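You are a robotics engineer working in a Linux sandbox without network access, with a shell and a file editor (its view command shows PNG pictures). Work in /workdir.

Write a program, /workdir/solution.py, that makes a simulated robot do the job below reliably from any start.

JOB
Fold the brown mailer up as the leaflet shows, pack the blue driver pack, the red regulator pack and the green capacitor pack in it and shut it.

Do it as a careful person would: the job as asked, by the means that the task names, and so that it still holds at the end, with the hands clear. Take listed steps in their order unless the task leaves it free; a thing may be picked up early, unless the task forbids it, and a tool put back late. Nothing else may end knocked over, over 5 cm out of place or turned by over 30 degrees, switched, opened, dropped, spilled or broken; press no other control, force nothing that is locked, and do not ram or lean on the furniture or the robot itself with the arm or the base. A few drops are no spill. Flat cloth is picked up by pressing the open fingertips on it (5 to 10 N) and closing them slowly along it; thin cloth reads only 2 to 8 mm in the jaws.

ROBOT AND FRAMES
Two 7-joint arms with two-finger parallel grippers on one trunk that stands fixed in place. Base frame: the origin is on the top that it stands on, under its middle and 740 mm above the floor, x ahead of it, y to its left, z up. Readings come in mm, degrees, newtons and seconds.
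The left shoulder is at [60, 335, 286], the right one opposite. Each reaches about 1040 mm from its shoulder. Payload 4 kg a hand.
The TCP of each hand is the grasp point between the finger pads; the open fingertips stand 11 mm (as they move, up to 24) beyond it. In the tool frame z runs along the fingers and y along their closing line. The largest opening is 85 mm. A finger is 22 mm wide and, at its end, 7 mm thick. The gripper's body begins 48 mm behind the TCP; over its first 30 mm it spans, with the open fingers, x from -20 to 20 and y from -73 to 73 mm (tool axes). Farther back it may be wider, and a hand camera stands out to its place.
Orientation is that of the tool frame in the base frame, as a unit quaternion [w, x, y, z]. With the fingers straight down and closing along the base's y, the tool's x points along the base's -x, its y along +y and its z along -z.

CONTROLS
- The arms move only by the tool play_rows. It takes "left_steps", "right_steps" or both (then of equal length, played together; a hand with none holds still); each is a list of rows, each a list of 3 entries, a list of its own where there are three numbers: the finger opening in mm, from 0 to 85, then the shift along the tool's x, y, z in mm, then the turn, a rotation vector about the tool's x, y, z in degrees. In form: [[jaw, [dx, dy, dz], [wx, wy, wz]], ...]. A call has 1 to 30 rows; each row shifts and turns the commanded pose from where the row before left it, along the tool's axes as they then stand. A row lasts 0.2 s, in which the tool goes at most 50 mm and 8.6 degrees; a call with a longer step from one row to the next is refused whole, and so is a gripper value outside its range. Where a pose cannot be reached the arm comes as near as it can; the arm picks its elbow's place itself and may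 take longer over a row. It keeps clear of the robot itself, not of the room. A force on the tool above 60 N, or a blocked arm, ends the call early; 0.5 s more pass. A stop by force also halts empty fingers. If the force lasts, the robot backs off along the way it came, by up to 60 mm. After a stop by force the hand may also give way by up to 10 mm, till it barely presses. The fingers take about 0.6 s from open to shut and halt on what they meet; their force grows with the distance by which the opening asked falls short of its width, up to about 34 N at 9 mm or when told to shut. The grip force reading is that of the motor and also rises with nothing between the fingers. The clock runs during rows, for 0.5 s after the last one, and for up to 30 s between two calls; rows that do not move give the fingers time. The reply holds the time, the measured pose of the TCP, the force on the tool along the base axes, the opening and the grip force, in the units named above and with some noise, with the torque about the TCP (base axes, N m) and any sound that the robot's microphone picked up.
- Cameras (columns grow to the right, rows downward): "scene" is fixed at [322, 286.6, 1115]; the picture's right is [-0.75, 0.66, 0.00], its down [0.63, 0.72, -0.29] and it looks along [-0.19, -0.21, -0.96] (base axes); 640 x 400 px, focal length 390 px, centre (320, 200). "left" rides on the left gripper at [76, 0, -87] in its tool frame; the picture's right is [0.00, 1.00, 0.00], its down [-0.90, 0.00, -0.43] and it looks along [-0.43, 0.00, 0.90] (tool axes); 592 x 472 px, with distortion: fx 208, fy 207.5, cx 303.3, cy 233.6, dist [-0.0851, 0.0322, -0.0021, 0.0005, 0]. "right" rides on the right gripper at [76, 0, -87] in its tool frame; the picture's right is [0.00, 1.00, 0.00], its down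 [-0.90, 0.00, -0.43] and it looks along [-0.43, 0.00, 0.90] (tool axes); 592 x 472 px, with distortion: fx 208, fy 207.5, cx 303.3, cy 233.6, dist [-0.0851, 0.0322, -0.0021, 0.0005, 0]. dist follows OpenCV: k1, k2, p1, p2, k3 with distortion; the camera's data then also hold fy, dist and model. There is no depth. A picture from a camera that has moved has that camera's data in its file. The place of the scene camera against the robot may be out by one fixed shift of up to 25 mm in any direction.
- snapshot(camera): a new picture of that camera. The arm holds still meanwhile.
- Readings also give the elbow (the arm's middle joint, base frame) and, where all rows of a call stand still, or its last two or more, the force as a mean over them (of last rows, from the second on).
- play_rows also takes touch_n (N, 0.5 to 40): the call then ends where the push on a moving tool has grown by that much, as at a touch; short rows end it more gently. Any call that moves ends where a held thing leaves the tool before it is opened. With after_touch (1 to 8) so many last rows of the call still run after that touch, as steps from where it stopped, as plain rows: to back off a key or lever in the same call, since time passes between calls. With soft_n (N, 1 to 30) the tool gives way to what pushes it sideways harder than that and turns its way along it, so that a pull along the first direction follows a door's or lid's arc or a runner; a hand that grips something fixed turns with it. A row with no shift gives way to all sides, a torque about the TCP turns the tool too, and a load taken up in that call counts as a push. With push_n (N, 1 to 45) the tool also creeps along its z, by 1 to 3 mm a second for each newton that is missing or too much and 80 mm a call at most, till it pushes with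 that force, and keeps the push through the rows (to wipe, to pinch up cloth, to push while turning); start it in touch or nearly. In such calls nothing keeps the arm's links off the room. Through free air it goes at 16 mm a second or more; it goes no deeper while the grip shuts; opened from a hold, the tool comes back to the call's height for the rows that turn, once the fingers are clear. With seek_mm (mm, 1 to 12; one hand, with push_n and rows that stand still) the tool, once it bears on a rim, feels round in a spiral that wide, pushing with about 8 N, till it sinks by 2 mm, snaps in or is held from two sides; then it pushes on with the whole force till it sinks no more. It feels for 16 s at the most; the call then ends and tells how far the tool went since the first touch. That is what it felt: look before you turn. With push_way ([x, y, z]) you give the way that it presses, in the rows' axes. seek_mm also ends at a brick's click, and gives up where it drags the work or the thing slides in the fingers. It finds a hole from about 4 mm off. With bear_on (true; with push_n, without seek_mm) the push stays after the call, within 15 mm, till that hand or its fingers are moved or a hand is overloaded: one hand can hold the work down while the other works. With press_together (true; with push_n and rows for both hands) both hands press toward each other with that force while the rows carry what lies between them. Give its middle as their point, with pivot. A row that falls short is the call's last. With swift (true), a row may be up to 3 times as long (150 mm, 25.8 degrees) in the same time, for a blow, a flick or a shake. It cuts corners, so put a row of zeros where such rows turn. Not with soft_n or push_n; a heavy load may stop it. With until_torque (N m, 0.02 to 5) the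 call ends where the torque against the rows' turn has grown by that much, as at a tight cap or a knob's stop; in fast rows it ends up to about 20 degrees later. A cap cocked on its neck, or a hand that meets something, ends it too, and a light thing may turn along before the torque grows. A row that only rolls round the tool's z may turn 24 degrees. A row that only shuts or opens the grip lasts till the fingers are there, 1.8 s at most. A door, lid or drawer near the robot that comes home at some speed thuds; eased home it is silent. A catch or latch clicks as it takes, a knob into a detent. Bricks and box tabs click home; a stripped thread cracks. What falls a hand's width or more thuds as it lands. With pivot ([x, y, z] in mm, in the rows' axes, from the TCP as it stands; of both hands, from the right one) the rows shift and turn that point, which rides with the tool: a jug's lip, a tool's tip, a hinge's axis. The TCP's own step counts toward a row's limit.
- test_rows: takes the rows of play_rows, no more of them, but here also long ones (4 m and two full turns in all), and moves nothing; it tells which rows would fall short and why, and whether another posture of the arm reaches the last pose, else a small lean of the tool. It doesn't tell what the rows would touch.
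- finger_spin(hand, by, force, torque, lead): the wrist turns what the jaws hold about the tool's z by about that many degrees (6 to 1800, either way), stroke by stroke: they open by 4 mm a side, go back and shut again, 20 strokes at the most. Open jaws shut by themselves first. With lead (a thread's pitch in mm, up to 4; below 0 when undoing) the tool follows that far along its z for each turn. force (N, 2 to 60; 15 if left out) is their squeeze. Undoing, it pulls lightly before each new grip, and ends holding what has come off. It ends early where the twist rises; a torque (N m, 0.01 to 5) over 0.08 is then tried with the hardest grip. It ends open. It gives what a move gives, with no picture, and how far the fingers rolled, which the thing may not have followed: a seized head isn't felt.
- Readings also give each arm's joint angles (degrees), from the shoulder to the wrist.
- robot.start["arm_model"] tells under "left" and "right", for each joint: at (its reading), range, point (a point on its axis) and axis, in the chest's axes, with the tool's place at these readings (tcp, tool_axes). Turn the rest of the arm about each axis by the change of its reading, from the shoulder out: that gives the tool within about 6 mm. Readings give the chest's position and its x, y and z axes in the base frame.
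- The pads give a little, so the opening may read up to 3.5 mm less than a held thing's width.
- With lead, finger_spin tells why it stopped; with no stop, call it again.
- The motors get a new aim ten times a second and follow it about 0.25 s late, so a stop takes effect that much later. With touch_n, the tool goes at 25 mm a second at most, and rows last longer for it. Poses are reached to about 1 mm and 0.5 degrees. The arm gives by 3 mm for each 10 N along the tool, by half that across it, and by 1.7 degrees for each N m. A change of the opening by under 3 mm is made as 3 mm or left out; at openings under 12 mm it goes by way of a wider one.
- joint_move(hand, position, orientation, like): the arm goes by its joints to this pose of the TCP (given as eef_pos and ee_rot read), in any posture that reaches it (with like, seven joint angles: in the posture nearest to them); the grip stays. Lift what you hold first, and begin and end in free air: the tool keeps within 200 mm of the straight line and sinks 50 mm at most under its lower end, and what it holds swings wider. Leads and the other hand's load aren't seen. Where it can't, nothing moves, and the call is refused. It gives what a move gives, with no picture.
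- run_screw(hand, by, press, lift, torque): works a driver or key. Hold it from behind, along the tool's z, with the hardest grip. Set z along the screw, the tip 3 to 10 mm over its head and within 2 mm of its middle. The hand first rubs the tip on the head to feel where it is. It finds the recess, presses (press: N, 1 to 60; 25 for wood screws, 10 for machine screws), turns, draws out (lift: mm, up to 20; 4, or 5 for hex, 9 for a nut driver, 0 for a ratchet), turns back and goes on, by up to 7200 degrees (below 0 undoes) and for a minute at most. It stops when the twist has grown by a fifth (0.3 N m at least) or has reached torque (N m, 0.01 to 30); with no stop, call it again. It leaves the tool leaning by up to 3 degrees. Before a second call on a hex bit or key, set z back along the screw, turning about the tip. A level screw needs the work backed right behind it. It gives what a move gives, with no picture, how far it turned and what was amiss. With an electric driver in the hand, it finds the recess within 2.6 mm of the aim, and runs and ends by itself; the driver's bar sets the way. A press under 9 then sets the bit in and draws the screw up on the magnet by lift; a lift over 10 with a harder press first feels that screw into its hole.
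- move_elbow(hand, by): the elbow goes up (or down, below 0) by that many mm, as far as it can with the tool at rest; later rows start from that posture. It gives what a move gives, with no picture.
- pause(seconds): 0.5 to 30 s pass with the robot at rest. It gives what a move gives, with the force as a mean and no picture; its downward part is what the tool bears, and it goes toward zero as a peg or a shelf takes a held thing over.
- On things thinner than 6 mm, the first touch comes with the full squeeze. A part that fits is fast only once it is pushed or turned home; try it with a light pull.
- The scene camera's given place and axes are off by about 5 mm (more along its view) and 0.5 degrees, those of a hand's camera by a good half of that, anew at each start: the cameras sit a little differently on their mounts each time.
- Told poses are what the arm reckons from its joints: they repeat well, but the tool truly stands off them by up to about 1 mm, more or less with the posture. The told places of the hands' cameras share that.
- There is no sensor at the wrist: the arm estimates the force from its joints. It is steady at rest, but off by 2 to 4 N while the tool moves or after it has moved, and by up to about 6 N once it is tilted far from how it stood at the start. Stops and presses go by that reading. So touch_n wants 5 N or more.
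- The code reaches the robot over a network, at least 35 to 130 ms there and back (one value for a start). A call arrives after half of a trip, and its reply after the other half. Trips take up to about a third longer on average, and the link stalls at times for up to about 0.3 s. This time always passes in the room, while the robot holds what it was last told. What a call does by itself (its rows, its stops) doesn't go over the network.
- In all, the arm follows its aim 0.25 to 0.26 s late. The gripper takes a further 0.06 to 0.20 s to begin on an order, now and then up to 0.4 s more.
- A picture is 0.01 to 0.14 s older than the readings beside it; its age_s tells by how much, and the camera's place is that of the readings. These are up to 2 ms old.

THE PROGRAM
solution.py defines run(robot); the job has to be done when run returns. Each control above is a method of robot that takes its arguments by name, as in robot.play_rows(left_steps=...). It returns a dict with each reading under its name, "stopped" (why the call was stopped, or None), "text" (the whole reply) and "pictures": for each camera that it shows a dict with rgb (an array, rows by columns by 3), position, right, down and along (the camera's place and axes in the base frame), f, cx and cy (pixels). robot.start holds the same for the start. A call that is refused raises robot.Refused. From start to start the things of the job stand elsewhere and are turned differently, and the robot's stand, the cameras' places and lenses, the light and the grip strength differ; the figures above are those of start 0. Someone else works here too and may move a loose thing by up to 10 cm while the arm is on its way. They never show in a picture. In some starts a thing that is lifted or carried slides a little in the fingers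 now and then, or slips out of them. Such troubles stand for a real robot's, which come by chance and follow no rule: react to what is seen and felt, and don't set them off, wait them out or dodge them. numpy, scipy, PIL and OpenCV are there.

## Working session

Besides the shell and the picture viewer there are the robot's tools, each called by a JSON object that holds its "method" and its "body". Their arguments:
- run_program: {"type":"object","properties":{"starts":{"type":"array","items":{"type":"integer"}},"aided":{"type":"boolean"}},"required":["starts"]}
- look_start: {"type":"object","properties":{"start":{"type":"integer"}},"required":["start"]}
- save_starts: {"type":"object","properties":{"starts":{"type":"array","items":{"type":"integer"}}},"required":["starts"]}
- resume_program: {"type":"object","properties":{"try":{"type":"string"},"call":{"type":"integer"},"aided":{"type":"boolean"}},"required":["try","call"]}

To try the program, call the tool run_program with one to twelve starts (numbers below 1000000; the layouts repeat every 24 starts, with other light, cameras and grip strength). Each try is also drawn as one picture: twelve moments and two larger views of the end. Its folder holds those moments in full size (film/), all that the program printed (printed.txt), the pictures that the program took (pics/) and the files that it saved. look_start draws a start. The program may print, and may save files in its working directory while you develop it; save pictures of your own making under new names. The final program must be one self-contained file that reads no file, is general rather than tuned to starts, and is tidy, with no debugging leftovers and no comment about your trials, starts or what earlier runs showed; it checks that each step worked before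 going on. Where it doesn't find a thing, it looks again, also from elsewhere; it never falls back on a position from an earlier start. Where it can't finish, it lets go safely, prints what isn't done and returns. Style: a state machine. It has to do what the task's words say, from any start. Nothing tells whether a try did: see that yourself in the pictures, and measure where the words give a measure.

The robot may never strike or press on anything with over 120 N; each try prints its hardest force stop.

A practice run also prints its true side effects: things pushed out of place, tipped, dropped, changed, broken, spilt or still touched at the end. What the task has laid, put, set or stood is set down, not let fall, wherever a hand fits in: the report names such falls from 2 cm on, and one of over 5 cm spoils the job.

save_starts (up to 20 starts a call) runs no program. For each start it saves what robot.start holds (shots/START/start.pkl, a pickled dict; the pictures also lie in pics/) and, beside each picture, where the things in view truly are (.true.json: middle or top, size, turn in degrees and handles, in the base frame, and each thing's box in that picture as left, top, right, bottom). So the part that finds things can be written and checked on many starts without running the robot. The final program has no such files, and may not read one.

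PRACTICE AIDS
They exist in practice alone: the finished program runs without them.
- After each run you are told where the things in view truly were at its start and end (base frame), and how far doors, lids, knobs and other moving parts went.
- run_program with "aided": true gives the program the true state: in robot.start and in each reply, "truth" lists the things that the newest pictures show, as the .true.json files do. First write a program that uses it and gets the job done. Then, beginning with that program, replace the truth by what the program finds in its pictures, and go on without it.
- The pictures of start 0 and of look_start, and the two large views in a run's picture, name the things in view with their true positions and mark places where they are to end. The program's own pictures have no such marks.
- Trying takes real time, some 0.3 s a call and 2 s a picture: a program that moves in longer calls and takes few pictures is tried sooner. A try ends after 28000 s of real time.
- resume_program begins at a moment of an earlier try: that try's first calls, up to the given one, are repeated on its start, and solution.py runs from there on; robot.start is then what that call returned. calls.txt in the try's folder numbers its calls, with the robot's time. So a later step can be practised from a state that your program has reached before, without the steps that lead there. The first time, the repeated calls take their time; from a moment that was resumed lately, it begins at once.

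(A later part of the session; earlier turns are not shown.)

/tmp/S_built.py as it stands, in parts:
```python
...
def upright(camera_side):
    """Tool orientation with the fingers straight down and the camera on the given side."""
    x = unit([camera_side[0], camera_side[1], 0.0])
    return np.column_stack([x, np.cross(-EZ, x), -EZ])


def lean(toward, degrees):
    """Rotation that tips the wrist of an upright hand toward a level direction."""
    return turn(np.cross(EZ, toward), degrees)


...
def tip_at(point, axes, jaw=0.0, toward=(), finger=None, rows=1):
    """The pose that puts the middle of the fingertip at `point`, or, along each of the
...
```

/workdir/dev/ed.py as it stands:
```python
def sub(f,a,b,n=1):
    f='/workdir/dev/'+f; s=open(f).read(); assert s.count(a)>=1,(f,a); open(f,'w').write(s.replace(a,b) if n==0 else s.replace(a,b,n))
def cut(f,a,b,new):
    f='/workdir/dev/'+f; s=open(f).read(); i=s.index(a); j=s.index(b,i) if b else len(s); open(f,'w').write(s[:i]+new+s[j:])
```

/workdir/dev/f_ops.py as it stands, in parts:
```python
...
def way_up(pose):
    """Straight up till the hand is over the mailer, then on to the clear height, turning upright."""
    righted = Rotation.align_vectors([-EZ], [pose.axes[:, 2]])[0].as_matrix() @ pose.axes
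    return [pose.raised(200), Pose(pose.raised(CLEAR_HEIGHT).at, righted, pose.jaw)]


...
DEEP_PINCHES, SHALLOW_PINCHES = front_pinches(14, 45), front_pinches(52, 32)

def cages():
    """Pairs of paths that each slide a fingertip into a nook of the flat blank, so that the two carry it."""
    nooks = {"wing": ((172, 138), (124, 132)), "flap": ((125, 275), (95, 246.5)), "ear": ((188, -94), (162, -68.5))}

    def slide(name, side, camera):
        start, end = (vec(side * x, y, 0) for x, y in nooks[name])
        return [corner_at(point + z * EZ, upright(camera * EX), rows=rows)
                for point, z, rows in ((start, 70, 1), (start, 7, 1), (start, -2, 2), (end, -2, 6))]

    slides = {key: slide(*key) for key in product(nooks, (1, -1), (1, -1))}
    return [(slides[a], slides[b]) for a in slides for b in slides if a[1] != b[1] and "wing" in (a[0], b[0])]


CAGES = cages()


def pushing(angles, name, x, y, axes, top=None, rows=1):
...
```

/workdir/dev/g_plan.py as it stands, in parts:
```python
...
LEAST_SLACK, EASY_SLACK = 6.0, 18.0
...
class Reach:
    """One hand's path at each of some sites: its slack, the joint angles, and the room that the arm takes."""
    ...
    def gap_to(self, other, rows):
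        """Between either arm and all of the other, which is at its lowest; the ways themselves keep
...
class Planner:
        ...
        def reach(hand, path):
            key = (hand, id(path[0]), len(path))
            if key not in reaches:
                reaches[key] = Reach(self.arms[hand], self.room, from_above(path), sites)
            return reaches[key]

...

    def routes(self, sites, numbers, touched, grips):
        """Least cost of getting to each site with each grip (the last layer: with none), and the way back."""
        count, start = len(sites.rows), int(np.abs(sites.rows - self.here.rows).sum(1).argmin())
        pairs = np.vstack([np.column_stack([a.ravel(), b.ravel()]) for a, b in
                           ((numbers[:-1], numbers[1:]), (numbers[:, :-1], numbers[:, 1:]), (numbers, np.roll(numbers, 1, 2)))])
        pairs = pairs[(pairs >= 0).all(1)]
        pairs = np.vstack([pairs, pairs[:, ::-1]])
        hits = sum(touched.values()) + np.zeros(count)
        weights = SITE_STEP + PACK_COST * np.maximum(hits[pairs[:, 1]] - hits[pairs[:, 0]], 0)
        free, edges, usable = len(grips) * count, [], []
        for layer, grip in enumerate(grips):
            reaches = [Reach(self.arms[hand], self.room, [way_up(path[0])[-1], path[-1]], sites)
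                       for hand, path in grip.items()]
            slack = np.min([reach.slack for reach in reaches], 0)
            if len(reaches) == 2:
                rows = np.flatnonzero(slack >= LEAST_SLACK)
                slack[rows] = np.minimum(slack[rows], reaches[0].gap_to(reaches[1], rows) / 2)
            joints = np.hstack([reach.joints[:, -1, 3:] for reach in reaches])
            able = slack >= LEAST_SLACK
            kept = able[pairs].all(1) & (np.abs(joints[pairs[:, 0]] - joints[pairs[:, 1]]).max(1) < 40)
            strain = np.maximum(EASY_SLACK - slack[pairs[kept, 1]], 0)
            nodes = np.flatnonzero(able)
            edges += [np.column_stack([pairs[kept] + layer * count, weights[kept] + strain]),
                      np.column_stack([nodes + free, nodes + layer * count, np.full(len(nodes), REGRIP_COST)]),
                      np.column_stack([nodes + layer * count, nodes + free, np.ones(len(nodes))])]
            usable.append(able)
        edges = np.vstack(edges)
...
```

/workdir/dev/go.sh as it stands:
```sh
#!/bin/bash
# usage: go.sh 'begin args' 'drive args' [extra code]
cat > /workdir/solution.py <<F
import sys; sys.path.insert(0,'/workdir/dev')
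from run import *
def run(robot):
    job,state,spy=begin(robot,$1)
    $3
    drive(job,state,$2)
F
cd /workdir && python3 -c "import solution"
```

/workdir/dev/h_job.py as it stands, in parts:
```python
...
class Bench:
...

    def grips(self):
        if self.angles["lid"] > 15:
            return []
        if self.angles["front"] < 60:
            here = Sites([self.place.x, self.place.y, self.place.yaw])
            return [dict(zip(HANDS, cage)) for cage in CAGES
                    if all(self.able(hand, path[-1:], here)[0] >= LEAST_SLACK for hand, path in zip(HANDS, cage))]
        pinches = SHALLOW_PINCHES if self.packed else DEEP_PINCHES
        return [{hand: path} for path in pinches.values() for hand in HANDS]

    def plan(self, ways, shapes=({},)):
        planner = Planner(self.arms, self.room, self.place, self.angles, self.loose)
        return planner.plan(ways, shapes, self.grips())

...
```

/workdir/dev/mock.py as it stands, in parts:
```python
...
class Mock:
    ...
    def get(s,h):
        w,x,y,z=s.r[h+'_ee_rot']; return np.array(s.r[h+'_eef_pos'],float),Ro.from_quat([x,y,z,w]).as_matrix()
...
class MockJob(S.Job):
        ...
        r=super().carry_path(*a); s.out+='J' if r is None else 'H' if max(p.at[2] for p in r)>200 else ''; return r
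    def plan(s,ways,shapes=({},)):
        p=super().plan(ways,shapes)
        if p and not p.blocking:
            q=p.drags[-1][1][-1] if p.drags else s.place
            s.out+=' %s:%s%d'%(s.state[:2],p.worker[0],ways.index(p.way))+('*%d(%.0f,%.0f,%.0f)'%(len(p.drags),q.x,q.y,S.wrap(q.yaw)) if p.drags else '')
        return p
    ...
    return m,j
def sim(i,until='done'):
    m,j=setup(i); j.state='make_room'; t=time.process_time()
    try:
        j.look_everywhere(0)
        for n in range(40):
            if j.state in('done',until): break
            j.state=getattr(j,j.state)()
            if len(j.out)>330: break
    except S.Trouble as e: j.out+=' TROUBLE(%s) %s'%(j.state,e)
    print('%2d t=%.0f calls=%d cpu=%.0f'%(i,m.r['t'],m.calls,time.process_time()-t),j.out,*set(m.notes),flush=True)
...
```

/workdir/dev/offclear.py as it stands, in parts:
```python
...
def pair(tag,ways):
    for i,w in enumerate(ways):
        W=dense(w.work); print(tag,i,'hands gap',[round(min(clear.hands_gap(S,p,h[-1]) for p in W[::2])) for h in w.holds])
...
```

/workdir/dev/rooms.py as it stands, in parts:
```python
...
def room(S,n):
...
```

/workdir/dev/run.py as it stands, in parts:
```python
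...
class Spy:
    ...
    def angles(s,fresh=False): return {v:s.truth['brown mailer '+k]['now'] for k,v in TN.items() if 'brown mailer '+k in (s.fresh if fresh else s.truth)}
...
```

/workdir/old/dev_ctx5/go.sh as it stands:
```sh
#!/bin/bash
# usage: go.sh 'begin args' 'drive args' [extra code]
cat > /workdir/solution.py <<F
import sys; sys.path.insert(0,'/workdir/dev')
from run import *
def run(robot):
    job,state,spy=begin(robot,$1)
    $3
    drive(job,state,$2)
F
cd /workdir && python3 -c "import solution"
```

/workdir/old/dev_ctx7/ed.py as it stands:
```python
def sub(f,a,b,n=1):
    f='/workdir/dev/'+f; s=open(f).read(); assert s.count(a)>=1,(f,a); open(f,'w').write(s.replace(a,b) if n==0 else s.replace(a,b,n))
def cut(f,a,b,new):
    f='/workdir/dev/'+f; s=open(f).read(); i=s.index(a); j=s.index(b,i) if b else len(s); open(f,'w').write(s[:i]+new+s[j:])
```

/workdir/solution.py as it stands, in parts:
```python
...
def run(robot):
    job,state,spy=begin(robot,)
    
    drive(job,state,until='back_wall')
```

```bash
cd /workdir; python3 - <<'E'
import sys; sys.path.insert(0,'dev')
from ed import *
cut('f_ops.py','def cages():','CAGES =','''def cages():
    """Pairs of paths that each slide a fingertip into a nook of the flat blank, so that the two carry it;
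    the firmest come first."""
    nooks = {"wing": ((172, 138), (124, 132)), "flap": ((125, 275), (95, 246.5)), "ear": ((188, -94), (162, -68.5))}

    def slide(name, side, camera, tilt):
        start, end = (vec(side * x, y, 0) for x, y in nooks[name])
        return [tip_at(point + z * EZ, lean(-side * EX, tilt) @ upright(camera * EX), toward=(-EZ,), rows=rows)
                for point, z, rows in ((start, 70, 1), (start, 7, 1), (start, -2, 2), (end, -2, 6))]

    slides = {key: slide(*key) for key in product(nooks, (1, -1), (1, -1), (0, 12))}
    pairs = [(a, b) for a in slides for b in slides if a[1] != b[1] and "wing" in (a[0], b[0]) and 0 in (a[3], b[3])]
    return [(slides[a], slides[b]) for a, b in sorted(pairs, key=lambda pair: (pair[0][0] != pair[1][0], pair[0][3] + pair[1][3]))]


''')
sub('g_plan.py','''            reaches = [Reach(self.arms[hand], self.room, [way_up(path[0])[-1], path[-1]], sites)
                       for hand, path in grip.items()]
            slack = np.min([reach.slack for reach in reaches], 0)
            if len(reaches) == 2:
                rows = np.flatnonzero(slack >= LEAST_SLACK)
                slack[rows] = np.minimum(slack[rows], reaches[0].gap_to(reaches[1], rows) / 2)
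            joints = np.hstack([reach.joints[:, -1, 3:] for reach in reaches])
''','''            slack, joints = self.gripping(grip, sites)
''')
sub('g_plan.py','''    def routes(self''','''    def gripping(self, grip, sites):
        """The slack of a grip at each site, and the angles of the joints from the elbow on."""
        reaches = [Reach(self.arms[hand], self.room, [way_up(path[0])[-1], path[0], path[-1]][::3 - len(grip)], sites)
                   for hand, path in grip.items()]
        slack = np.min([reach.slack for reach in reaches], 0)
        if len(reaches) == 2:
            rows = np.flatnonzero(slack >= LEAST_SLACK)
            slack[rows] = np.minimum(slack[rows], reaches[0].gap_to(reaches[1], rows) / 2)
        return slack, np.hstack([reach.joints[:, -1, 3:] for reach in reaches])

    def grips(self, packed):
        """The ways to hold the mailer for sliding it."""
        if self.angles["lid"] > 15:
            return []
        if self.angles["front"] < 60:
            cages = [dict(zip(HANDS, cage)) for cage in CAGES]
            return [cage for cage in cages if self.gripping(cage, self.here)[0][0] >= LEAST_SLACK][:10]
        return [{hand: path} for path in (SHALLOW_PINCHES if packed else DEEP_PINCHES).values() for hand in HANDS]

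    def routes(self''')
sub('g_plan.py','[way_up(path[0])[-1], path[0], path[-1]][::3 - len(grip)], sites)\n                   for','[way_up(path[0])[-1], path[-1]], sites) for')
cut('h_job.py','    def grips(self)','    def plan(','')
sub('h_job.py','self.grips())','planner.grips(self.packed))')
sub('mock.py','def sim(i,until=\'done\'):','def sim(i,until=os.environ.get("UNTIL","done")):')
E
time UNTIL=ears dev/py dev/mock.py 1 25 49 2 26 50 74 98 122 146 4 28 | cut -c1-330
```

```text
 1 t=296 calls=83 cpu=9 [b>180,480]J[r>0,-570] fr:r6*1(313,-148,3) ba:l1*1(315,-288,3)
25 t=297 calls=83 cpu=9 [b>180,480]J[r>0,-570] fr:r6*1(313,-149,3) ba:l1*1(356,-307,10)
 2 t=291 calls=94 cpu=7 J[b>270,-270][g>90,510]J[b>0,-510] fr:r9*1(311,-87,-142) ba:r2*1(251,-65,-142)
49 t=296 calls=83 cpu=9 [b>180,480]J[r>0,-570] fr:r6*1(314,-148,3) ba:l1*1(315,-288,3)
26 t=261 calls=83 cpu=6 J[b>30,480][g>210,480] fr:r9*1(309,-89,-141) ba:r6*1(289,-50,-158)
50 t=294 calls=94 cpu=9 J[b>270,-270][g>90,510]J[b>0,-510] fr:r9*1(311,-86,-141) ba:r4*1(228,-87,-148)
74 t=291 calls=94 cpu=10 J[b>270,-270][g>90,510]J[b>0,-510] fr:r9*1(311,-86,-141) ba:r2*1(252,-68,-143)
98 t=294 calls=94 cpu=7 J[b>270,-270][g>90,510]J[b>0,-510] fr:r9*1(310,-87,-141) ba:r4*1(211,-89,-148)
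122 t=293 calls=94 cpu=7 J[b>270,-270][g>90,510]J[b>0,-510] fr:r9*1(309,-86,-141) ba:r6*1(309,-44,-159)
146 t=292 calls=94 cpu=7 J[b>270,-270][g>90,510]J[b>0,-510] fr:r9*1(310,-86,-142) ba:r2*1(267,-66,-144)
 4 t=254 calls=73 cpu=7  fr:l3*1(356,267,-159)J[r>0,-600] ba:r6*1(381,303,172)
28 t=254 calls=73 cpu=8  fr:l3*1(356,267,-160)J[r>0,-600] ba:r5*1(334,306,178)
real	0m53.255s
user	1m32.626s
sys	0m7.402s
```

```bash
cd /workdir
(nohup dev/py dev/mock.py $(seq 24 71) > tmp/mock.txt 2>&1 &) ; dev/go.sh "" ""
```

```text
(no output)
```

{"method": "run_program", "body": {"starts": [120,121,122,123,124,125,126,127,129,130,136,142], "aided": true}}

```text
start 120: the program did not end by itself; ended at 78 s after 35 calls; force stops 0; side effects: none; picture: runs/050_start120/film.png
truly, at the start (base frame, mm): brown mailer middle [181.0, 98.0, 2.0], turned 71.0 degrees; blue driver pack middle [194.0, -206.0, 11.0], turned -6.0 degrees; brown mailer inside top [177.0, 100.0, 3.0], turned 71.0 degrees; red regulator pack middle [234.0, 477.0, 11.0], turned 129.0 degrees; green capacitor pack middle [15.0, -207.0, 11.0], turned -74.0 degrees; brown mailer front wall middle [268.0, 68.0, 2.0], turned to 0.0 degrees (shut 90.0, open 0.0); brown mailer left front ear middle [227.0, -46.0, 2.0], turned to -0.0 degrees (shut 90.0, open 0.0); brown mailer right inner wall middle [249.0, 292.0, 2.0], turned to 0.0 degrees (shut 90.0, open 0.0); brown mailer right front ear middle [307.0, 182.0, 2.0], turned to -0.0 degrees (shut 90.0, open 0.0); brown mailer right wall top middle [237.0, 257.0, 2.0], turned to 0.0 degrees (shut 90.0, open 0.0); brown mailer right outer wall middle [225.0, 223.0, 2.0], turned to -0.0 degrees (shut 90.0, open 0.0); brown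 mailer left outer wall middle [137.0, -26.0, 2.0], turned to -0.0 degrees (shut 90.0, open 0.0); brown mailer left wall top middle [125.0, -61.0, 2.0], turned to 0.0 degrees (shut 90.0, open 0.0); brown mailer right back ear middle [135.0, 243.0, 2.0], turned to 0.0 degrees (shut 90.0, open 0.0); brown mailer left inner wall middle [113.0, -95.0, 2.0], turned to 0.0 degrees (shut 90.0, open 0.0)
truly, at the end (base frame, mm): brown mailer middle [181.0, 98.0, 2.0], turned 71.0 degrees; blue driver pack middle [194.0, -206.0, 11.0], turned -6.0 degrees; brown mailer inside top [177.0, 100.0, 3.0], turned 71.0 degrees; red regulator pack middle [234.0, 477.0, 11.0], turned 129.0 degrees; green capacitor pack middle [15.0, -207.0, 11.0], turned -74.0 degrees; leaflet middle [-218.0, -173.0, 133.0], turned 95.0 degrees; brown mailer left inner wall middle [113.0, -95.0, 2.0], turned to 0.0 degrees (shut 90.0, open 0.0); brown mailer left wall top middle [125.0, -61.0, 2.0], turned to 0.0 degrees (shut 90.0, open 0.0); brown mailer left outer wall middle [137.0, -26.0, 2.0], turned to -0.0 degrees (shut 90.0, open 0.0); brown mailer left back ear middle [55.0, 14.0, 2.0], turned to 0.0 degrees (shut 90.0, open 0.0); brown mailer left front ear middle [227.0, -46.0, 2.0], turned to -0.0 degrees (shut 90.0, open 0.0); brown mailer left lid wing middle [-30.0, 54.0, 2.0], turned to 0.0 degrees (shut 90.0, open 0.0)
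truly, parts that move: brown mailer front wall turns from 90 (shut) to 0 (open) degrees: 0 at the start, 0 to 0 on the way, 0 at the end; brown mailer left front ear turns from 90 (shut) to 0 (open) degrees: -0 at the start, -0 to -0 on the way, -0 at the end; brown mailer right inner wall turns from 90 (shut) to 0 (open) degrees: 0 at the start, 0 to 0 on the way, 0 at the end; brown mailer right front ear turns from 90 (shut) to 0 (open) degrees: -0 at the start, -0 to -0 on the way, -0 at the end; brown mailer right wall top turns from 90 (shut) to 0 (open) degrees: 0 at the start, 0 to 0 on the way, 0 at the end; brown mailer right outer wall turns from 90 (shut) to 0 (open) degrees: -0 at the start, -0 to -0 on the way, -0 at the end; brown mailer left outer wall turns from 90 (shut) to 0 (open) degrees: -0 at the start, -0 to -0 on the way, -0 at the end; brown mailer left wall top turns from 90 (shut) to 0 (open) degrees: 0 at the start, 0 to 0 on the way, 0 at the end

start 121: the program did not end by itself; ended at 170 s after 73 calls; force stops 0; side effects: none; picture: runs/050_start121/film.png
truly, at the start (base frame, mm): brown mailer middle [133.0, -49.0, 2.0], turned -87.0 degrees; blue driver pack middle [270.0, 323.0, 11.0], turned -20.0 degrees; brown mailer inside top [137.0, -49.0, 3.0], turned -87.0 degrees; red regulator pack middle [333.0, -305.0, 11.0], turned -164.0 degrees; green capacitor pack middle [239.0, 219.0, 11.0], turned -104.0 degrees; leaflet middle [475.0, 315.0, 133.0], turned -79.0 degrees; brown mailer tuck flap middle [404.0, -36.0, 2.0], turned to -0.0 degrees (shut 90.0, open 0.0); brown mailer right lid wing middle [322.0, -152.0, 2.0], turned to 0.0 degrees (shut 90.0, open 0.0); brown mailer lid middle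 [317.0, -40.0, 2.0], turned to -0.0 degrees (shut 90.0, open 0.0); brown mailer left lid wing middle [311.0, 72.0, 2.0], turned to 0.0 degrees (shut 90.0, open 0.0); brown mailer right back ear middle [230.0, -166.0, 2.0], turned to 0.0 degrees (shut 90.0, open 0.0); brown mailer left back ear middle [218.0, 77.0, 2.0], turned to 0.0 degrees (shut 90.0, open 0.0); brown mailer back wall middle [226.0, -44.0, 2.0], turned to -0.0 degrees (shut 90.0, open 0.0); brown mailer left inner wall middle [123.0, 156.0, 2.0], turned to 0.0 degrees (shut 90.0, open 0.0); brown mailer left wall top middle [125.0, 120.0, 2.0], turned to 0.0 degrees (shut 90.0, open 0.0); brown mailer left outer wall middle [127.0, 83.0, 2.0], turned to -0.0 degrees (shut 90.0, open 0.0)
truly, at the end (base frame, mm): brown mailer middle [133.0, -49.0, 2.0], turned -87.0 degrees; blue driver pack middle [239.0, 480.0, 11.0], turned 60.0 degrees; brown mailer inside top [137.0, -49.0, 3.0], turned -87.0 degrees; green capacitor pack middle [239.0, 219.0, 11.0], turned -104.0 degrees; brown mailer right back ear middle [230.0, -166.0, 2.0], turned to 0.0 degrees (shut 90.0, open 0.0); brown mailer left back ear middle [218.0, 77.0, 2.0], turned to 0.0 degrees (shut 90.0, open 0.0); brown mailer right lid wing middle [322.0, -152.0, 2.0], turned to 0.0 degrees (shut 90.0, open 0.0); brown mailer left lid wing middle [311.0, 72.0, 2.0], turned to 0.0 degrees (shut 90.0, open 0.0); brown mailer back wall middle [226.0, -44.0, 2.0], turned to -0.0 degrees (shut 90.0, open 0.0); brown mailer lid middle [317.0, -40.0, 2.0], turned to -0.0 degrees (shut 90.0, open 0.0); brown mailer right outer wall middle [140.0, -181.0, 2.0], turned to -0.0 degrees (shut 90.0, open 0.0); brown mailer left outer wall middle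 [127.0, 83.0, 2.0], turned to -0.0 degrees (shut 90.0, open 0.0); brown mailer right wall top middle [141.0, -218.0, 2.0], turned to 0.0 degrees (shut 90.0, open 0.0); brown mailer left wall top middle [125.0, 120.0, 2.0], turned to 0.0 degrees (shut 90.0, open 0.0); brown mailer right inner wall middle [143.0, -254.0, 2.0], turned to 0.0 degrees (shut 90.0, open 0.0); brown mailer left inner wall middle [123.0, 156.0, 2.0], turned to 0.0 degrees (shut 90.0, open 0.0)
truly, parts that move: brown mailer tuck flap turns from 90 (shut) to 0 (open) degrees: -0 at the start, -0 to -0 on the way, -0 at the end; brown mailer right lid wing turns from 90 (shut) to 0 (open) degrees: 0 at the start, 0 to 0 on the way, 0 at the end; brown mailer lid turns from 90 (shut) to 0 (open) degrees: -0 at the start, -0 to -0 on the way, -0 at the end; brown mailer left lid wing turns from 90 (shut) to 0 (open) degrees: 0 at the start, 0 to 0 on the way, 0 at the end; brown mailer right back ear turns from 90 (shut) to 0 (open) degrees: 0 at the start, 0 to 0 on the way, 0 at the end; brown mailer left back ear turns from 90 (shut) to 0 (open) degrees: 0 at the start, 0 to 0 on the way, 0 at the end; brown mailer back wall turns from 90 (shut) to 0 (open) degrees: -0 at the start, -0 to -0 on the way, -0 at the end; brown mailer left inner wall turns from 90 (shut) to 0 (open) degrees: 0 at the start, 0 to 0 on the way, 0 at the end

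start 122: the program ran to its end; ended at 1381 s after 528 calls; force stops 0; side effects: none; picture: runs/050_start122/film.png
truly, at the start (base frame, mm): brown mailer middle [151.0, -6.0, 2.0], turned -104.0 degrees; blue driver pack middle [55.0, 206.0, 11.0], turned 1.0 degrees; brown mailer inside top [155.0, -7.0, 3.0], turned -104.0 degrees; red regulator pack middle [180.0, -416.0, 11.0], turned 180.0 degrees; green capacitor pack middle [214.0, 363.0, 11.0], turned 48.0 degrees; leaflet middle [428.0, 330.0, 133.0], turned -85.0 degrees; brown mailer tuck flap middle [414.0, -73.0, 2.0], turned to -0.0 degrees (shut 90.0, open 0.0); brown mailer lid middle [329.0, -51.0, 2.0], turned to -0.0 degrees (shut 90.0, open 0.0); brown mailer right lid wing middle [302.0, -160.0, 2.0], turned to 0.0 degrees (shut 90.0, open 0.0); brown mailer left lid wing middle [357.0, 57.0, 2.0], turned to 0.0 degrees (shut 90.0, open 0.0); brown mailer back wall middle [241.0, -29.0, 2.0], turned to -0.0 degrees (shut 90.0, open 0.0); brown mailer right back ear middle [210.0, -146.0, 2.0], turned to 0.0 degrees (shut 90.0, open 0.0); brown mailer left back ear middle [270.0, 89.0, 2.0], turned to 0.0 degrees (shut 90.0, open 0.0); brown mailer left inner wall middle [202.0, 193.0, 2.0], turned to 0.0 degrees (shut 90.0, open 0.0); brown mailer left wall top middle [193.0, 157.0, 2.0], turned to 0.0 degrees (shut 90.0, open 0.0); brown mailer right outer wall middle [119.0, -134.0, 2.0], turned to -0.0 degrees (shut 90.0, open 0.0)
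truly, at the end (base frame, mm): brown mailer left wall top middle [528.0, -78.0, 69.0], turned to 86.5 degrees (shut 90.0, open 0.0); brown mailer lid middle [433.0, -70.0, 67.0], turned to 90.6 degrees (shut 90.0, open 0.0); brown mailer back wall middle [428.0, -127.0, 35.0], turned to 90.9 degrees (shut 90.0, open 0.0); brown mailer right wall top middle [339.0, -60.0, 69.0], turned to 88.1 degrees (shut 90.0, open 0.0); brown mailer front wall middle [439.0, -10.0, 35.0], turned to 89.4 degrees (shut 90.0, open 0.0); brown mailer tuck flap middle [439.0, -13.0, 35.0], turned to 89.1 degrees (shut 90.0, open 0.0); brown mailer left lid wing middle [520.0, -78.0, 42.0], turned to 90.3 degrees (shut 90.0, open 0.0); brown mailer left inner wall middle [524.0, -78.0, 36.0], turned to 92.9 degrees (shut 90.0, open 0.0); brown mailer left outer wall middle [531.0, -79.0, 35.0], turned to 89.6 degrees (shut 90.0, open 0.0); brown mailer right inner wall middle [342.0, -60.0, 36.0], turned to 91.3 degrees (shut 90.0, open 0.0); brown mailer right outer wall middle [335.0, -60.0, 35.0], turned to 89.6 degrees (shut 90.0, open 0.0); leaflet middle [460.0, 336.0, 133.0], turned -77.0 degrees
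truly, parts that move: brown mailer tuck flap turns from 90 (shut) to 0 (open) degrees: -0 at the start, -0 to 116.2 on the way, 89.1 at the end; brown mailer lid turns from 90 (shut) to 0 (open) degrees: -0 at the start, -38.4 to 90.6 on the way, 90.6 at the end; brown mailer right lid wing turns from 90 (shut) to 0 (open) degrees: 0 at the start, 0 to 150.5 on the way, 89.1 at the end; brown mailer left lid wing turns from 90 (shut) to 0 (open) degrees: 0 at the start, 0 to 153.6 on the way, 90.3 at the end; brown mailer back wall turns from 90 (shut) to 0 (open) degrees: -0 at the start, -0 to 131.8 on the way, 90.9 at the end; brown mailer right back ear turns from 90 (shut) to 0 (open) degrees: 0 at the start, 0 to 152.3 on the way, 89.5 at the end; brown mailer left back ear turns from 90 (shut) to 0 (open) degrees: 0 at the start, 0 to 147.1 on the way, 89.5 at the end; brown mailer left inner wall turns from 90 (shut) to 0 (open) degrees: 0 at the start, 0 to 99 on the way, 92.9 at the end
Trouble with clearing the work place: the fingers do not have the green pack
Trouble with clearing the work place: stopped in row 4 (left hand): the arm was blocked (arm near the robot's body); the commanded pose is now the measured one
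Trouble with the front wall: stopped in row 2 (left hand): the arm was blocked (arm near the other arm); the commanded pose is now the measured one
The mailer is folded, packed and shut.

start 123: the program ran to its end; ended at 2161 s after 740 calls; force stops 0; side effects: none; picture: runs/050_start123/film.png
truly, at the start (base frame, mm): brown mailer middle [280.0, -150.0, 2.0], turned 123.0 degrees; blue driver pack middle [231.0, -439.0, 11.0], turned 179.0 degrees; brown mailer inside top [277.0, -152.0, 3.0], turned 123.0 degrees; red regulator pack middle [168.0, 283.0, 11.0], turned 6.0 degrees; green capacitor pack middle [145.0, -556.0, 11.0], turned -153.0 degrees; brown mailer front wall middle [357.0, -99.0, 2.0], turned to 0.0 degrees (shut 90.0, open 0.0); brown mailer left front ear middle [423.0, -201.0, 2.0], turned to -0.0 degrees (shut 90.0, open 0.0); brown mailer right front ear middle [289.0, 1.0, 2.0], turned to -0.0 degrees (shut 90.0, open 0.0); brown mailer left outer wall middle [353.0, -260.0, 2.0], turned to -0.0 degrees (shut 90.0, open 0.0); brown mailer left inner wall middle [393.0, -321.0, 2.0], turned to 0.0 degrees (shut 90.0, open 0.0); brown mailer left wall top middle [373.0, -291.0, 2.0], turned to 0.0 degrees (shut 90.0, open 0.0); brown mailer right outer wall middle [207.0, -40.0, 2.0], turned to -0.0 degrees (shut 90.0, open 0.0); brown mailer left back ear middle [271.0, -302.0, 2.0], turned to 0.0 degrees (shut 90.0, open 0.0); brown mailer right wall top middle [187.0, -9.0, 2.0], turned to 0.0 degrees (shut 90.0, open 0.0); brown mailer left lid wing middle [189.0, -345.0, 2.0], turned to 0.0 degrees (shut 90.0, open 0.0); brown mailer back wall middle [203.0, -201.0, 2.0], turned to -0.0 degrees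 (shut 90.0, open 0.0)
truly, at the end (base frame, mm): blue driver pack middle [356.0, -27.0, 36.0], turned -89.0 degrees; brown mailer right lid wing middle [348.0, 60.0, 81.0], turned to 89.2 degrees (shut 90.0, open 0.0); brown mailer left lid wing middle [353.0, -115.0, 81.0], turned to 89.0 degrees (shut 90.0, open 0.0); brown mailer right wall top middle [344.0, 67.0, 69.0], turned to 87.5 degrees (shut 90.0, open 0.0); brown mailer left wall top middle [349.0, -123.0, 69.0], turned to 89.2 degrees (shut 90.0, open 0.0); brown mailer lid middle [336.0, -28.0, 101.0], turned to 54.5 degrees (shut 90.0, open 0.0); brown mailer right outer wall middle [344.0, 71.0, 35.0], turned to 89.6 degrees (shut 90.0, open 0.0); brown mailer left outer wall middle [349.0, -126.0, 35.0], turned to 89.6 degrees (shut 90.0, open 0.0); brown mailer tuck flap middle [411.0, -26.0, 122.0], turned to 57.0 degrees (shut 90.0, open 0.0); brown mailer back wall middle [288.0, -29.0, 35.0], turned to 91.0 degrees (shut 90.0, open 0.0); brown mailer front wall middle [405.0, -26.0, 35.0], turned to 90.8 degrees (shut 90.0, open 0.0); card divider middle [192.0, 450.0, 48.0], turned 90.0 degrees; card divider middle [148.0, 450.0, 48.0], turned 90.0 degrees; card divider middle [236.0, 450.0, 48.0], turned 90.0 degrees; card divider middle [104.0, 450.0, 48.0], turned 90.0 degrees; divider block middle [170.0, 450.0, 13.0], turned 90.0 degrees
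truly, parts that move: brown mailer front wall turns from 90 (shut) to 0 (open) degrees: 0 at the start, 0 to 151.9 on the way, 90.8 at the end; brown mailer left front ear turns from 90 (shut) to 0 (open) degrees: -0 at the start, -47.3 to 154 on the way, 89.5 at the end; brown mailer right front ear turns from 90 (shut) to 0 (open) degrees: -0 at the start, -47.3 to 154.8 on the way, 89.5 at the end; brown mailer left outer wall turns from 90 (shut) to 0 (open) degrees: -0 at the start, -0 to 90.2 on the way, 89.6 at the end; brown mailer left inner wall turns from 90 (shut) to 0 (open) degrees: 0 at the start, 0 to 98.5 on the way, 90.2 at the end; brown mailer left wall top turns from 90 (shut) to 0 (open) degrees: 0 at the start, 0 to 99.4 on the way, 89.2 at the end; brown mailer right outer wall turns from 90 (shut) to 0 (open) degrees: -0 at the start, -0 to 90.4 on the way, 89.6 at the end; brown mailer left back ear turns from 90 (shut) to 0 (open) degrees: 0 at the start, 0 to 149.1 on the way, 89.5 at the end
Trouble with the back wall: the joints of the left arm do not allow the move
Trouble with the back wall: it found no way there; nothing moved
Trouble with the back wall: it found no way there; nothing moved
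Trouble with the back wall: it found no way there; nothing moved
Not done: shutting the lid

start 124: the program did not end by itself; ended at 70 s after 35 calls; force stops 0; side effects: none; picture: runs/050_start124/film.png
truly, at the start (base frame, mm): brown mailer middle [197.0, 367.0, 2.0], turned -100.0 degrees; blue driver pack middle [46.0, 730.0, 11.0], turned -81.0 degrees; brown mailer inside top [200.0, 366.0, 3.0], turned -100.0 degrees; red regulator pack middle [228.0, 41.0, 11.0], turned 120.0 degrees; green capacitor pack middle [306.0, 679.0, 11.0], turned 46.0 degrees; leaflet middle [482.0, -429.0, 133.0], turned -90.0 degrees; leaflet middle [512.0, 729.0, 133.0], turned -93.0 degrees; brown mailer left lid wing middle [397.0, 445.0, 2.0], turned to 0.0 degrees (shut 90.0, open 0.0); card divider middle [246.0, -200.0, 48.0], turned -90.0 degrees; brown mailer left back ear middle [308.0, 470.0, 2.0], turned to 0.0 degrees (shut 90.0, open 0.0); brown mailer lid middle [377.0, 335.0, 2.0], turned to -0.0 degrees (shut 90.0, open 0.0); brown mailer left inner wall middle [232.0, 569.0, 2.0], turned to 0.0 degrees (shut 90.0, open 0.0); card divider middle [202.0, -200.0, 48.0], turned -90.0 degrees; brown mailer left wall top middle [226.0, 533.0, 2.0], turned to 0.0 degrees (shut 90.0, open 0.0); brown mailer tuck flap middle [463.0, 319.0, 2.0], turned to -0.0 degrees (shut 90.0, open 0.0); brown mailer left outer wall middle [220.0, 497.0, 2.0], turned to -0.0 degrees (shut 90.0, open 0.0)
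truly, at the end (base frame, mm): brown mailer middle [197.0, 367.0, 2.0], turned -100.0 degrees; blue driver pack middle [46.0, 730.0, 11.0], turned -81.0 degrees; brown mailer inside top [200.0, 366.0, 3.0], turned -100.0 degrees; red regulator pack middle [228.0, 41.0, 11.0], turned 120.0 degrees; green capacitor pack middle [306.0, 679.0, 11.0], turned 46.0 degrees; brown mailer left back ear middle [308.0, 470.0, 2.0], turned to 0.0 degrees (shut 90.0, open 0.0); brown mailer left lid wing middle [397.0, 445.0, 2.0], turned to 0.0 degrees (shut 90.0, open 0.0); brown mailer left wall top middle [226.0, 533.0, 2.0], turned to 0.0 degrees (shut 90.0, open 0.0); brown mailer left outer wall middle [220.0, 497.0, 2.0], turned to -0.0 degrees (shut 90.0, open 0.0); brown mailer left inner wall middle [232.0, 569.0, 2.0], turned to 0.0 degrees (shut 90.0, open 0.0); leaflet middle [512.0, 729.0, 133.0], turned -93.0 degrees; brown mailer lid middle [377.0, 335.0, 2.0], turned to -0.0 degrees (shut 90.0, open 0.0); brown mailer back wall middle [288.0, 351.0, 2.0], turned to -0.0 degrees (shut 90.0, open 0.0); brown mailer tuck flap middle [463.0, 319.0, 2.0], turned to -0.0 degrees (shut 90.0, open 0.0); brown mailer left front ear middle [128.0, 502.0, 2.0], turned to -0.0 degrees (shut 90.0, open 0.0); card divider middle [246.0, -200.0, 48.0], turned -90.0 degrees
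truly, parts that move: brown mailer left lid wing turns from 90 (shut) to 0 (open) degrees: 0 at the start, 0 to 0 on the way, 0 at the end; brown mailer left back ear turns from 90 (shut) to 0 (open) degrees: 0 at the start, 0 to 0 on the way, 0 at the end; brown mailer lid turns from 90 (shut) to 0 (open) degrees: -0 at the start, -0 to -0 on the way, -0 at the end; brown mailer left inner wall turns from 90 (shut) to 0 (open) degrees: 0 at the start, 0 to 0 on the way, 0 at the end; brown mailer left wall top turns from 90 (shut) to 0 (open) degrees: 0 at the start, 0 to 0 on the way, 0 at the end; brown mailer tuck flap turns from 90 (shut) to 0 (open) degrees: -0 at the start, -0 to -0 on the way, -0 at the end; brown mailer left outer wall turns from 90 (shut) to 0 (open) degrees: -0 at the start, -0 to -0 on the way, -0 at the end; brown mailer back wall turns from 90 (shut) to 0 (open) degrees: -0 at the start, -0 to -0 on the way, -0 at the end

start 125: the program ran to its end; ended at 1082 s after 413 calls; force stops 0; side effects: none; picture: runs/050_start125/film.png
truly, at the start (base frame, mm): brown mailer middle [340.0, -168.0, 2.0], turned 80.0 degrees; blue driver pack middle [115.0, -560.0, 11.0], turned 48.0 degrees; brown mailer inside top [336.0, -167.0, 3.0], turned 80.0 degrees; red regulator pack middle [173.0, 149.0, 11.0], turned -174.0 degrees; green capacitor pack middle [278.0, -595.0, 11.0], turned -70.0 degrees; brown mailer right wall top middle [369.0, -1.0, 2.0], turned to 0.0 degrees (shut 90.0, open 0.0); brown mailer right outer wall middle [363.0, -38.0, 2.0], turned to -0.0 degrees (shut 90.0, open 0.0); brown mailer right inner wall middle [375.0, 34.0, 2.0], turned to 0.0 degrees (shut 90.0, open 0.0); brown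 mailer right front ear middle [451.0, -64.0, 2.0], turned to -0.0 degrees (shut 90.0, open 0.0); brown mailer right back ear middle [271.0, -32.0, 2.0], turned to 0.0 degrees (shut 90.0, open 0.0); brown mailer front wall middle [431.0, -184.0, 2.0], turned to 0.0 degrees (shut 90.0, open 0.0); brown mailer back wall middle [248.0, -152.0, 2.0], turned to -0.0 degrees (shut 90.0, open 0.0); brown mailer right lid wing middle [178.0, -25.0, 2.0], turned to 0.0 degrees (shut 90.0, open 0.0); brown mailer lid middle [159.0, -136.0, 2.0], turned to -0.0 degrees (shut 90.0, open 0.0); brown mailer left inner wall middle [304.0, -370.0, 2.0], turned to 0.0 degrees (shut 90.0, open 0.0); brown mailer left wall top middle [310.0, -334.0, 2.0], turned to 0.0 degrees (shut 90.0, open 0.0)
truly, at the end (base frame, mm): brown mailer middle [388.0, -181.0, 49.0], turned -113.0 degrees; blue driver pack middle [115.0, -560.0, 11.0], turned 48.0 degrees; brown mailer inside top [392.0, -183.0, 47.0], turned -113.0 degrees; red regulator pack middle [173.0, 149.0, 11.0], turned -174.0 degrees; green capacitor pack middle [278.0, -595.0, 11.0], turned -70.0 degrees; brown mailer front wall middle [375.0, -175.0, 122.0], turned to 75.8 degrees (shut 90.0, open 0.0); brown mailer left front ear middle [431.0, -95.0, 104.0], turned to 88.5 degrees (shut 90.0, open 0.0); brown mailer right front ear middle [355.0, -271.0, 105.0], turned to 88.3 degrees (shut 90.0, open 0.0)
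truly, parts that move: brown mailer right wall top turns from 90 (shut) to 0 (open) degrees: 0 at the start, 0 to 0 on the way, -0 at the end; brown mailer right outer wall turns from 90 (shut) to 0 (open) degrees: -0 at the start, -0.3 to 0.1 on the way, -0.3 at the end; brown mailer right inner wall turns from 90 (shut) to 0 (open) degrees: 0 at the start, 0 to 0 on the way, -0 at the end; brown mailer right front ear turns from 90 (shut) to 0 (open) degrees: -0 at the start, -51 to 153.7 on the way, 88.3 at the end; brown mailer right back ear turns from 90 (shut) to 0 (open) degrees: 0 at the start, 0 to 148.6 on the way, 84.7 at the end; brown mailer front wall turns from 90 (shut) to 0 (open) degrees: 0 at the start, 0 to 152.9 on the way, 75.8 at the end; brown mailer back wall turns from 90 (shut) to 0 (open) degrees: -0 at the start, -0 to 129.1 on the way, 57.3 at the end; brown mailer right lid wing turns from 90 (shut) to 0 (open) degrees: 0 at the start, 0 to 1.1 on the way, 1.1 at the end
Trouble with the ears: the mailer is not to be seen
Trouble with the ears: the mailer is not to be seen
Trouble with the ears: the mailer is not to be seen
Trouble with the ears: the mailer is not to be seen
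Trouble with the ears: the mailer is not to be seen
Trouble with the ears: the mailer is not to be seen
Trouble with the ears: the mailer is not to be seen

start 126: the program ran to its end; ended at 2016 s after 746 calls; force stops 0; side effects: none; picture: runs/050_start126/film.png
truly, at the start (base frame, mm): brown mailer middle [214.0, -44.0, 2.0], turned 60.0 degrees; blue driver pack middle [262.0, -316.0, 11.0], turned -36.0 degrees; brown mailer inside top [210.0, -42.0, 3.0], turned 60.0 degrees; red regulator pack middle [159.0, 314.0, 11.0], turned 70.0 degrees; green capacitor pack middle [211.0, -464.0, 11.0], turned 47.0 degrees; brown mailer right front ear middle [354.0, 14.0, 2.0], turned to -0.0 degrees (shut 90.0, open 0.0); brown mailer front wall middle [293.0, -91.0, 2.0], turned to 0.0 degrees (shut 90.0, open 0.0); brown mailer right inner wall middle [318.0, 133.0, 2.0], turned to 0.0 degrees (shut 90.0, open 0.0); brown mailer right wall top middle [299.0, 101.0, 2.0], turned to 0.0 degrees (shut 90.0, open 0.0); brown mailer right outer wall middle [281.0, 70.0, 2.0], turned to -0.0 degrees (shut 90.0, open 0.0)
truly, at the end (base frame, mm): brown mailer middle [346.0, -164.0, 2.0], turned 167.0 degrees; blue driver pack middle [385.0, -161.0, 26.0], turned 171.0 degrees; brown mailer inside top [345.0, -168.0, 3.0], turned 167.0 degrees; red regulator pack middle [323.0, -169.0, 14.0], turned 81.0 degrees; green capacitor pack middle [277.0, -165.0, 14.0], turned 72.0 degrees; brown mailer tuck flap middle [324.0, -264.0, 182.0], turned to 84.5 degrees (shut 90.0, open 0.0); brown mailer right lid wing middle [245.0, -216.0, 130.0], turned to 90.7 degrees (shut 90.0, open 0.0); brown mailer lid middle [326.0, -255.0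, 116.0], turned to -33.6 degrees (shut 90.0, open 0.0); brown mailer left lid wing middle [416.0, -254.0, 130.0], turned to 87.7 degrees (shut 90.0, open 0.0); brown mailer right wall top middle [253.0, -144.0, 68.0], turned to 91.5 degrees (shut 90.0, open 0.0); brown mailer back wall middle [333.0, -223.0, 35.0], turned to 89.0 degrees (shut 90.0, open 0.0); brown mailer right outer wall middle [250.0, -143.0, 35.0], turned to 89.6 degrees (shut 90.0, open 0.0); brown mailer front wall middle [359.0, -107.0, 35.0], turned to 89.9 degrees (shut 90.0, open 0.0); brown mailer left wall top middle [439.0, -185.0, 69.0], turned to 88.7 degrees (shut 90.0, open 0.0); brown mailer left inner wall middle [435.0, -184.0, 36.0], turned to 90.7 degrees (shut 90.0, open 0.0); leaflet middle [-145.0, -385.0, 133.0], turned 94.0 degrees
truly, parts that move: brown mailer right front ear turns from 90 (shut) to 0 (open) degrees: -0 at the start, -49.6 to 155.4 on the way, 89.5 at the end; brown mailer front wall turns from 90 (shut) to 0 (open) degrees: 0 at the start, 0 to 152.5 on the way, 89.9 at the end; brown mailer right inner wall turns from 90 (shut) to 0 (open) degrees: 0 at the start, 0 to 99.4 on the way, 87.9 at the end; brown mailer right wall top turns from 90 (shut) to 0 (open) degrees: 0 at the start, 0 to 99.5 on the way, 91.5 at the end; brown mailer right outer wall turns from 90 (shut) to 0 (open) degrees: -0 at the start, -0.2 to 90.4 on the way, 89.6 at the end; brown mailer right lid wing turns from 90 (shut) to 0 (open) degrees: 0 at the start, 0 to 154.4 on the way, 90.7 at the end; brown mailer right back ear turns from 90 (shut) to 0 (open) degrees: 0 at the start, 0 to 146.2 on the way, 89.5 at the end; brown mailer lid turns from 90 (shut) to 0 (open)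 degrees: -0 at the start, -67.5 to 51.8 on the way, -33.6 at the end
Not done: shutting the lid

start 127: the program ran to its end; ended at 688 s after 285 calls; force stops 0; side effects: spares box front is still touched; spares box flap is still touched; picture: runs/050_start127/film.png
truly, at the start (base frame, mm): brown mailer middle [212.0, -130.0, 2.0], turned 59.0 degrees; blue driver pack middle [230.0, -384.0, 11.0], turned -45.0 degrees; brown mailer inside top [208.0, -128.0, 3.0], turned 59.0 degrees; red regulator pack middle [166.0, 235.0, 11.0], turned -24.0 degrees; green capacitor pack middle [183.0, -492.0, 11.0], turned -156.0 degrees; brown mailer right front ear middle [352.0, -73.0, 2.0], turned to -0.0 degrees (shut 90.0, open 0.0); brown mailer right inner wall middle [317.0, 46.0, 2.0], turned to 0.0 degrees (shut 90.0, open 0.0); brown mailer right wall top middle [298.0, 15.0, 2.0], turned to 0.0 degrees (shut 90.0, open 0.0); brown mailer right outer wall middle [279.0, -17.0, 2.0], turned to -0.0 degrees (shut 90.0, open 0.0); brown mailer front wall middle [291.0, -177.0, 2.0], turned to 0.0 degrees (shut 90.0, open 0.0)
truly, at the end (base frame, mm): brown mailer middle [322.0, -323.0, 2.0], turned 73.0 degrees; blue driver pack middle [200.0, -402.0, 11.0], turned -62.0 degrees; brown mailer inside top [318.0, -322.0, 3.0], turned 73.0 degrees; red regulator pack middle [166.0, 235.0, 11.0], turned -24.0 degrees; green capacitor pack middle [183.0, -492.0, 11.0], turned -156.0 degrees; brown mailer front wall middle [379.0, -341.0, 35.0], turned to 88.4 degrees (shut 90.0, open 0.0); brown mailer left front ear middle [326.0, -425.0, 35.0], turned to 88.2 degrees (shut 90.0, open 0.0); brown mailer left inner wall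 middle [290.0, -425.0, 72.0], turned to 59.5 degrees (shut 90.0, open 0.0); brown mailer left outer wall middle [287.0, -437.0, 28.0], turned to 51.9 degrees (shut 90.0, open 0.0); brown mailer right front ear middle [382.0, -242.0, 35.0], turned to 88.0 degrees (shut 90.0, open 0.0); brown mailer left back ear middle [250.0, -400.0, 41.0], turned to 90.1 degrees (shut 90.0, open 0.0); brown mailer left wall top middle [281.0, -456.0, 58.0], turned to 49.7 degrees (shut 90.0, open 0.0); brown mailer back wall middle [254.0, -302.0, 33.0], turned to 68.6 degrees (shut 90.0, open 0.0); brown mailer right back ear middle [307.0, -209.0, 40.0], turned to 67.7 degrees (shut 90.0, open 0.0); brown mailer right outer wall middle [361.0, -197.0, 2.0], turned to 0.1 degrees (shut 90.0, open 0.0); brown mailer lid middle [207.0, -288.0, 108.0], turned to -18.5 degrees (shut 90.0, open 0.0)
truly, parts that move: brown mailer right front ear turns from 90 (shut) to 0 (open) degrees: -0 at the start, -48.9 to 154.4 on the way, 88 at the end; brown mailer right inner wall turns from 90 (shut) to 0 (open) degrees: 0 at the start, 0 to 0.2 on the way, 0.1 at the end; brown mailer right wall top turns from 90 (shut) to 0 (open) degrees: 0 at the start, 0 to 0.4 on the way, 0.1 at the end; brown mailer right outer wall turns from 90 (shut) to 0 (open) degrees: -0 at the start, -0.1 to 6.8 on the way, 0.1 at the end; brown mailer front wall turns from 90 (shut) to 0 (open) degrees: 0 at the start, 0 to 152.3 on the way, 88.4 at the end; brown mailer left front ear turns from 90 (shut) to 0 (open) degrees: -0 at the start, -48.9 to 154.6 on the way, 88.2 at the end; brown mailer back wall turns from 90 (shut) to 0 (open) degrees: -0 at the start, -0 to 131.6 on the way, 68.6 at the end;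 brown mailer left back ear turns from 90 (shut) to 0 (open) degrees: 0 at the start, 0 to 153.5 on the way, 90.1 at the end
Trouble with the ears: the fingers did not get the card
Trouble with the ears: the fingers did not get the card
Trouble with the ears: the fingers did not get the card
Trouble with the ears: the mailer is not where it was
Trouble with the ears: the fingers did not get the card
Trouble with the ears: the mailer is not where it was
Trouble with the ears: the mailer is not where it was

start 129: the program ran to its end; ended at 1780 s after 656 calls; force stops 0; side effects: none; picture: runs/050_start129/film.png
truly, at the start (base frame, mm): brown mailer middle [163.0, -74.0, 2.0], turned 55.0 degrees; blue driver pack middle [270.0, -309.0, 11.0], turned -85.0 degrees; brown mailer inside top [160.0, -72.0, 3.0], turned 55.0 degrees; red regulator pack middle [214.0, 319.0, 11.0], turned -162.0 degrees; green capacitor pack middle [188.0, -354.0, 11.0], turned -173.0 degrees; brown mailer right front ear middle [308.0, -29.0, 2.0], turned to -0.0 degrees (shut 90.0, open 0.0); brown mailer right inner wall middle [282.0, 93.0, 2.0], turned to 0.0 degrees (shut 90.0, open 0.0); brown mailer right wall top middle [261.0, 63.0, 2.0], turned to 0.0 degrees (shut 90.0, open 0.0); brown mailer right outer wall middle [240.0, 33.0, 2.0], turned to -0.0 degrees (shut 90.0, open 0.0); brown mailer front wall middle [238.0, -128.0, 2.0], turned to 0.0 degrees (shut 90.0, open 0.0)
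truly, at the end (base frame, mm): brown mailer right wall top middle [324.0, 67.0, 68.0], turned to 92.5 degrees (shut 90.0, open 0.0); brown mailer left wall top middle [362.0, -119.0, 69.0], turned to 84.8 degrees (shut 90.0, open 0.0); brown mailer lid middle [342.0, -26.0, 66.0], turned to 91.5 degrees (shut 90.0, open 0.0); brown mailer right lid wing middle [324.0, 59.0, 41.0], turned to 89.2 degrees (shut 90.0, open 0.0); brown mailer left lid wing middle [359.0, -111.0, 41.0], turned to 90.4 degrees (shut 90.0, open 0.0); brown mailer right outer wall middle [323.0, 70.0, 35.0], turned to 89.6 degrees (shut 90.0, open 0.0); brown mailer right inner wall middle [325.0, 63.0, 35.0], turned to 86.9 degrees (shut 90.0, open 0.0); brown mailer left inner wall middle [362.0, -116.0, 36.0], turned to 94.6 degrees (shut 90.0, open 0.0); brown mailer left outer wall middle [363.0, -123.0, 35.0], turned to 89.6 degrees (shut 90.0, open 0.0); brown mailer back wall middle [286.0, -38.0, 35.0], turned to 90.8 degrees (shut 90.0, open 0.0); brown mailer front wall middle [401.0, -14.0, 35.0], turned to 89.6 degrees (shut 90.0, open 0.0); brown mailer tuck flap middle [398.0, -15.0, 34.0], turned to 88.1 degrees (shut 90.0, open 0.0)
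truly, parts that move: brown mailer right front ear turns from 90 (shut) to 0 (open) degrees: -0 at the start, -54.5 to 155.4 on the way, 89.5 at the end; brown mailer right inner wall turns from 90 (shut) to 0 (open) degrees: 0 at the start, 0 to 99.2 on the way, 86.9 at the end; brown mailer right wall top turns from 90 (shut) to 0 (open) degrees: 0 at the start, 0 to 99.7 on the way, 92.5 at the end; brown mailer right outer wall turns from 90 (shut) to 0 (open) degrees: -0 at the start, -0.2 to 90.4 on the way, 89.6 at the end; brown mailer front wall turns from 90 (shut) to 0 (open) degrees: 0 at the start, 0 to 153.9 on the way, 89.6 at the end; brown mailer back wall turns from 90 (shut) to 0 (open) degrees: -0 at the start, -0 to 128 on the way, 90.8 at the end; brown mailer right back ear turns from 90 (shut) to 0 (open) degrees: 0 at the start, 0 to 145.6 on the way, 89.5 at the end; brown mailer lid turns from 90 (shut) to 0 (open) degrees: -0 at the start, -34.8 to 91.5 on the way, 91.5 at the end
Not done: shutting the lid

start 130: the program ran to its end; ended at 643 s after 238 calls; force stops 0; side effects: none; picture: runs/050_start130/film.png
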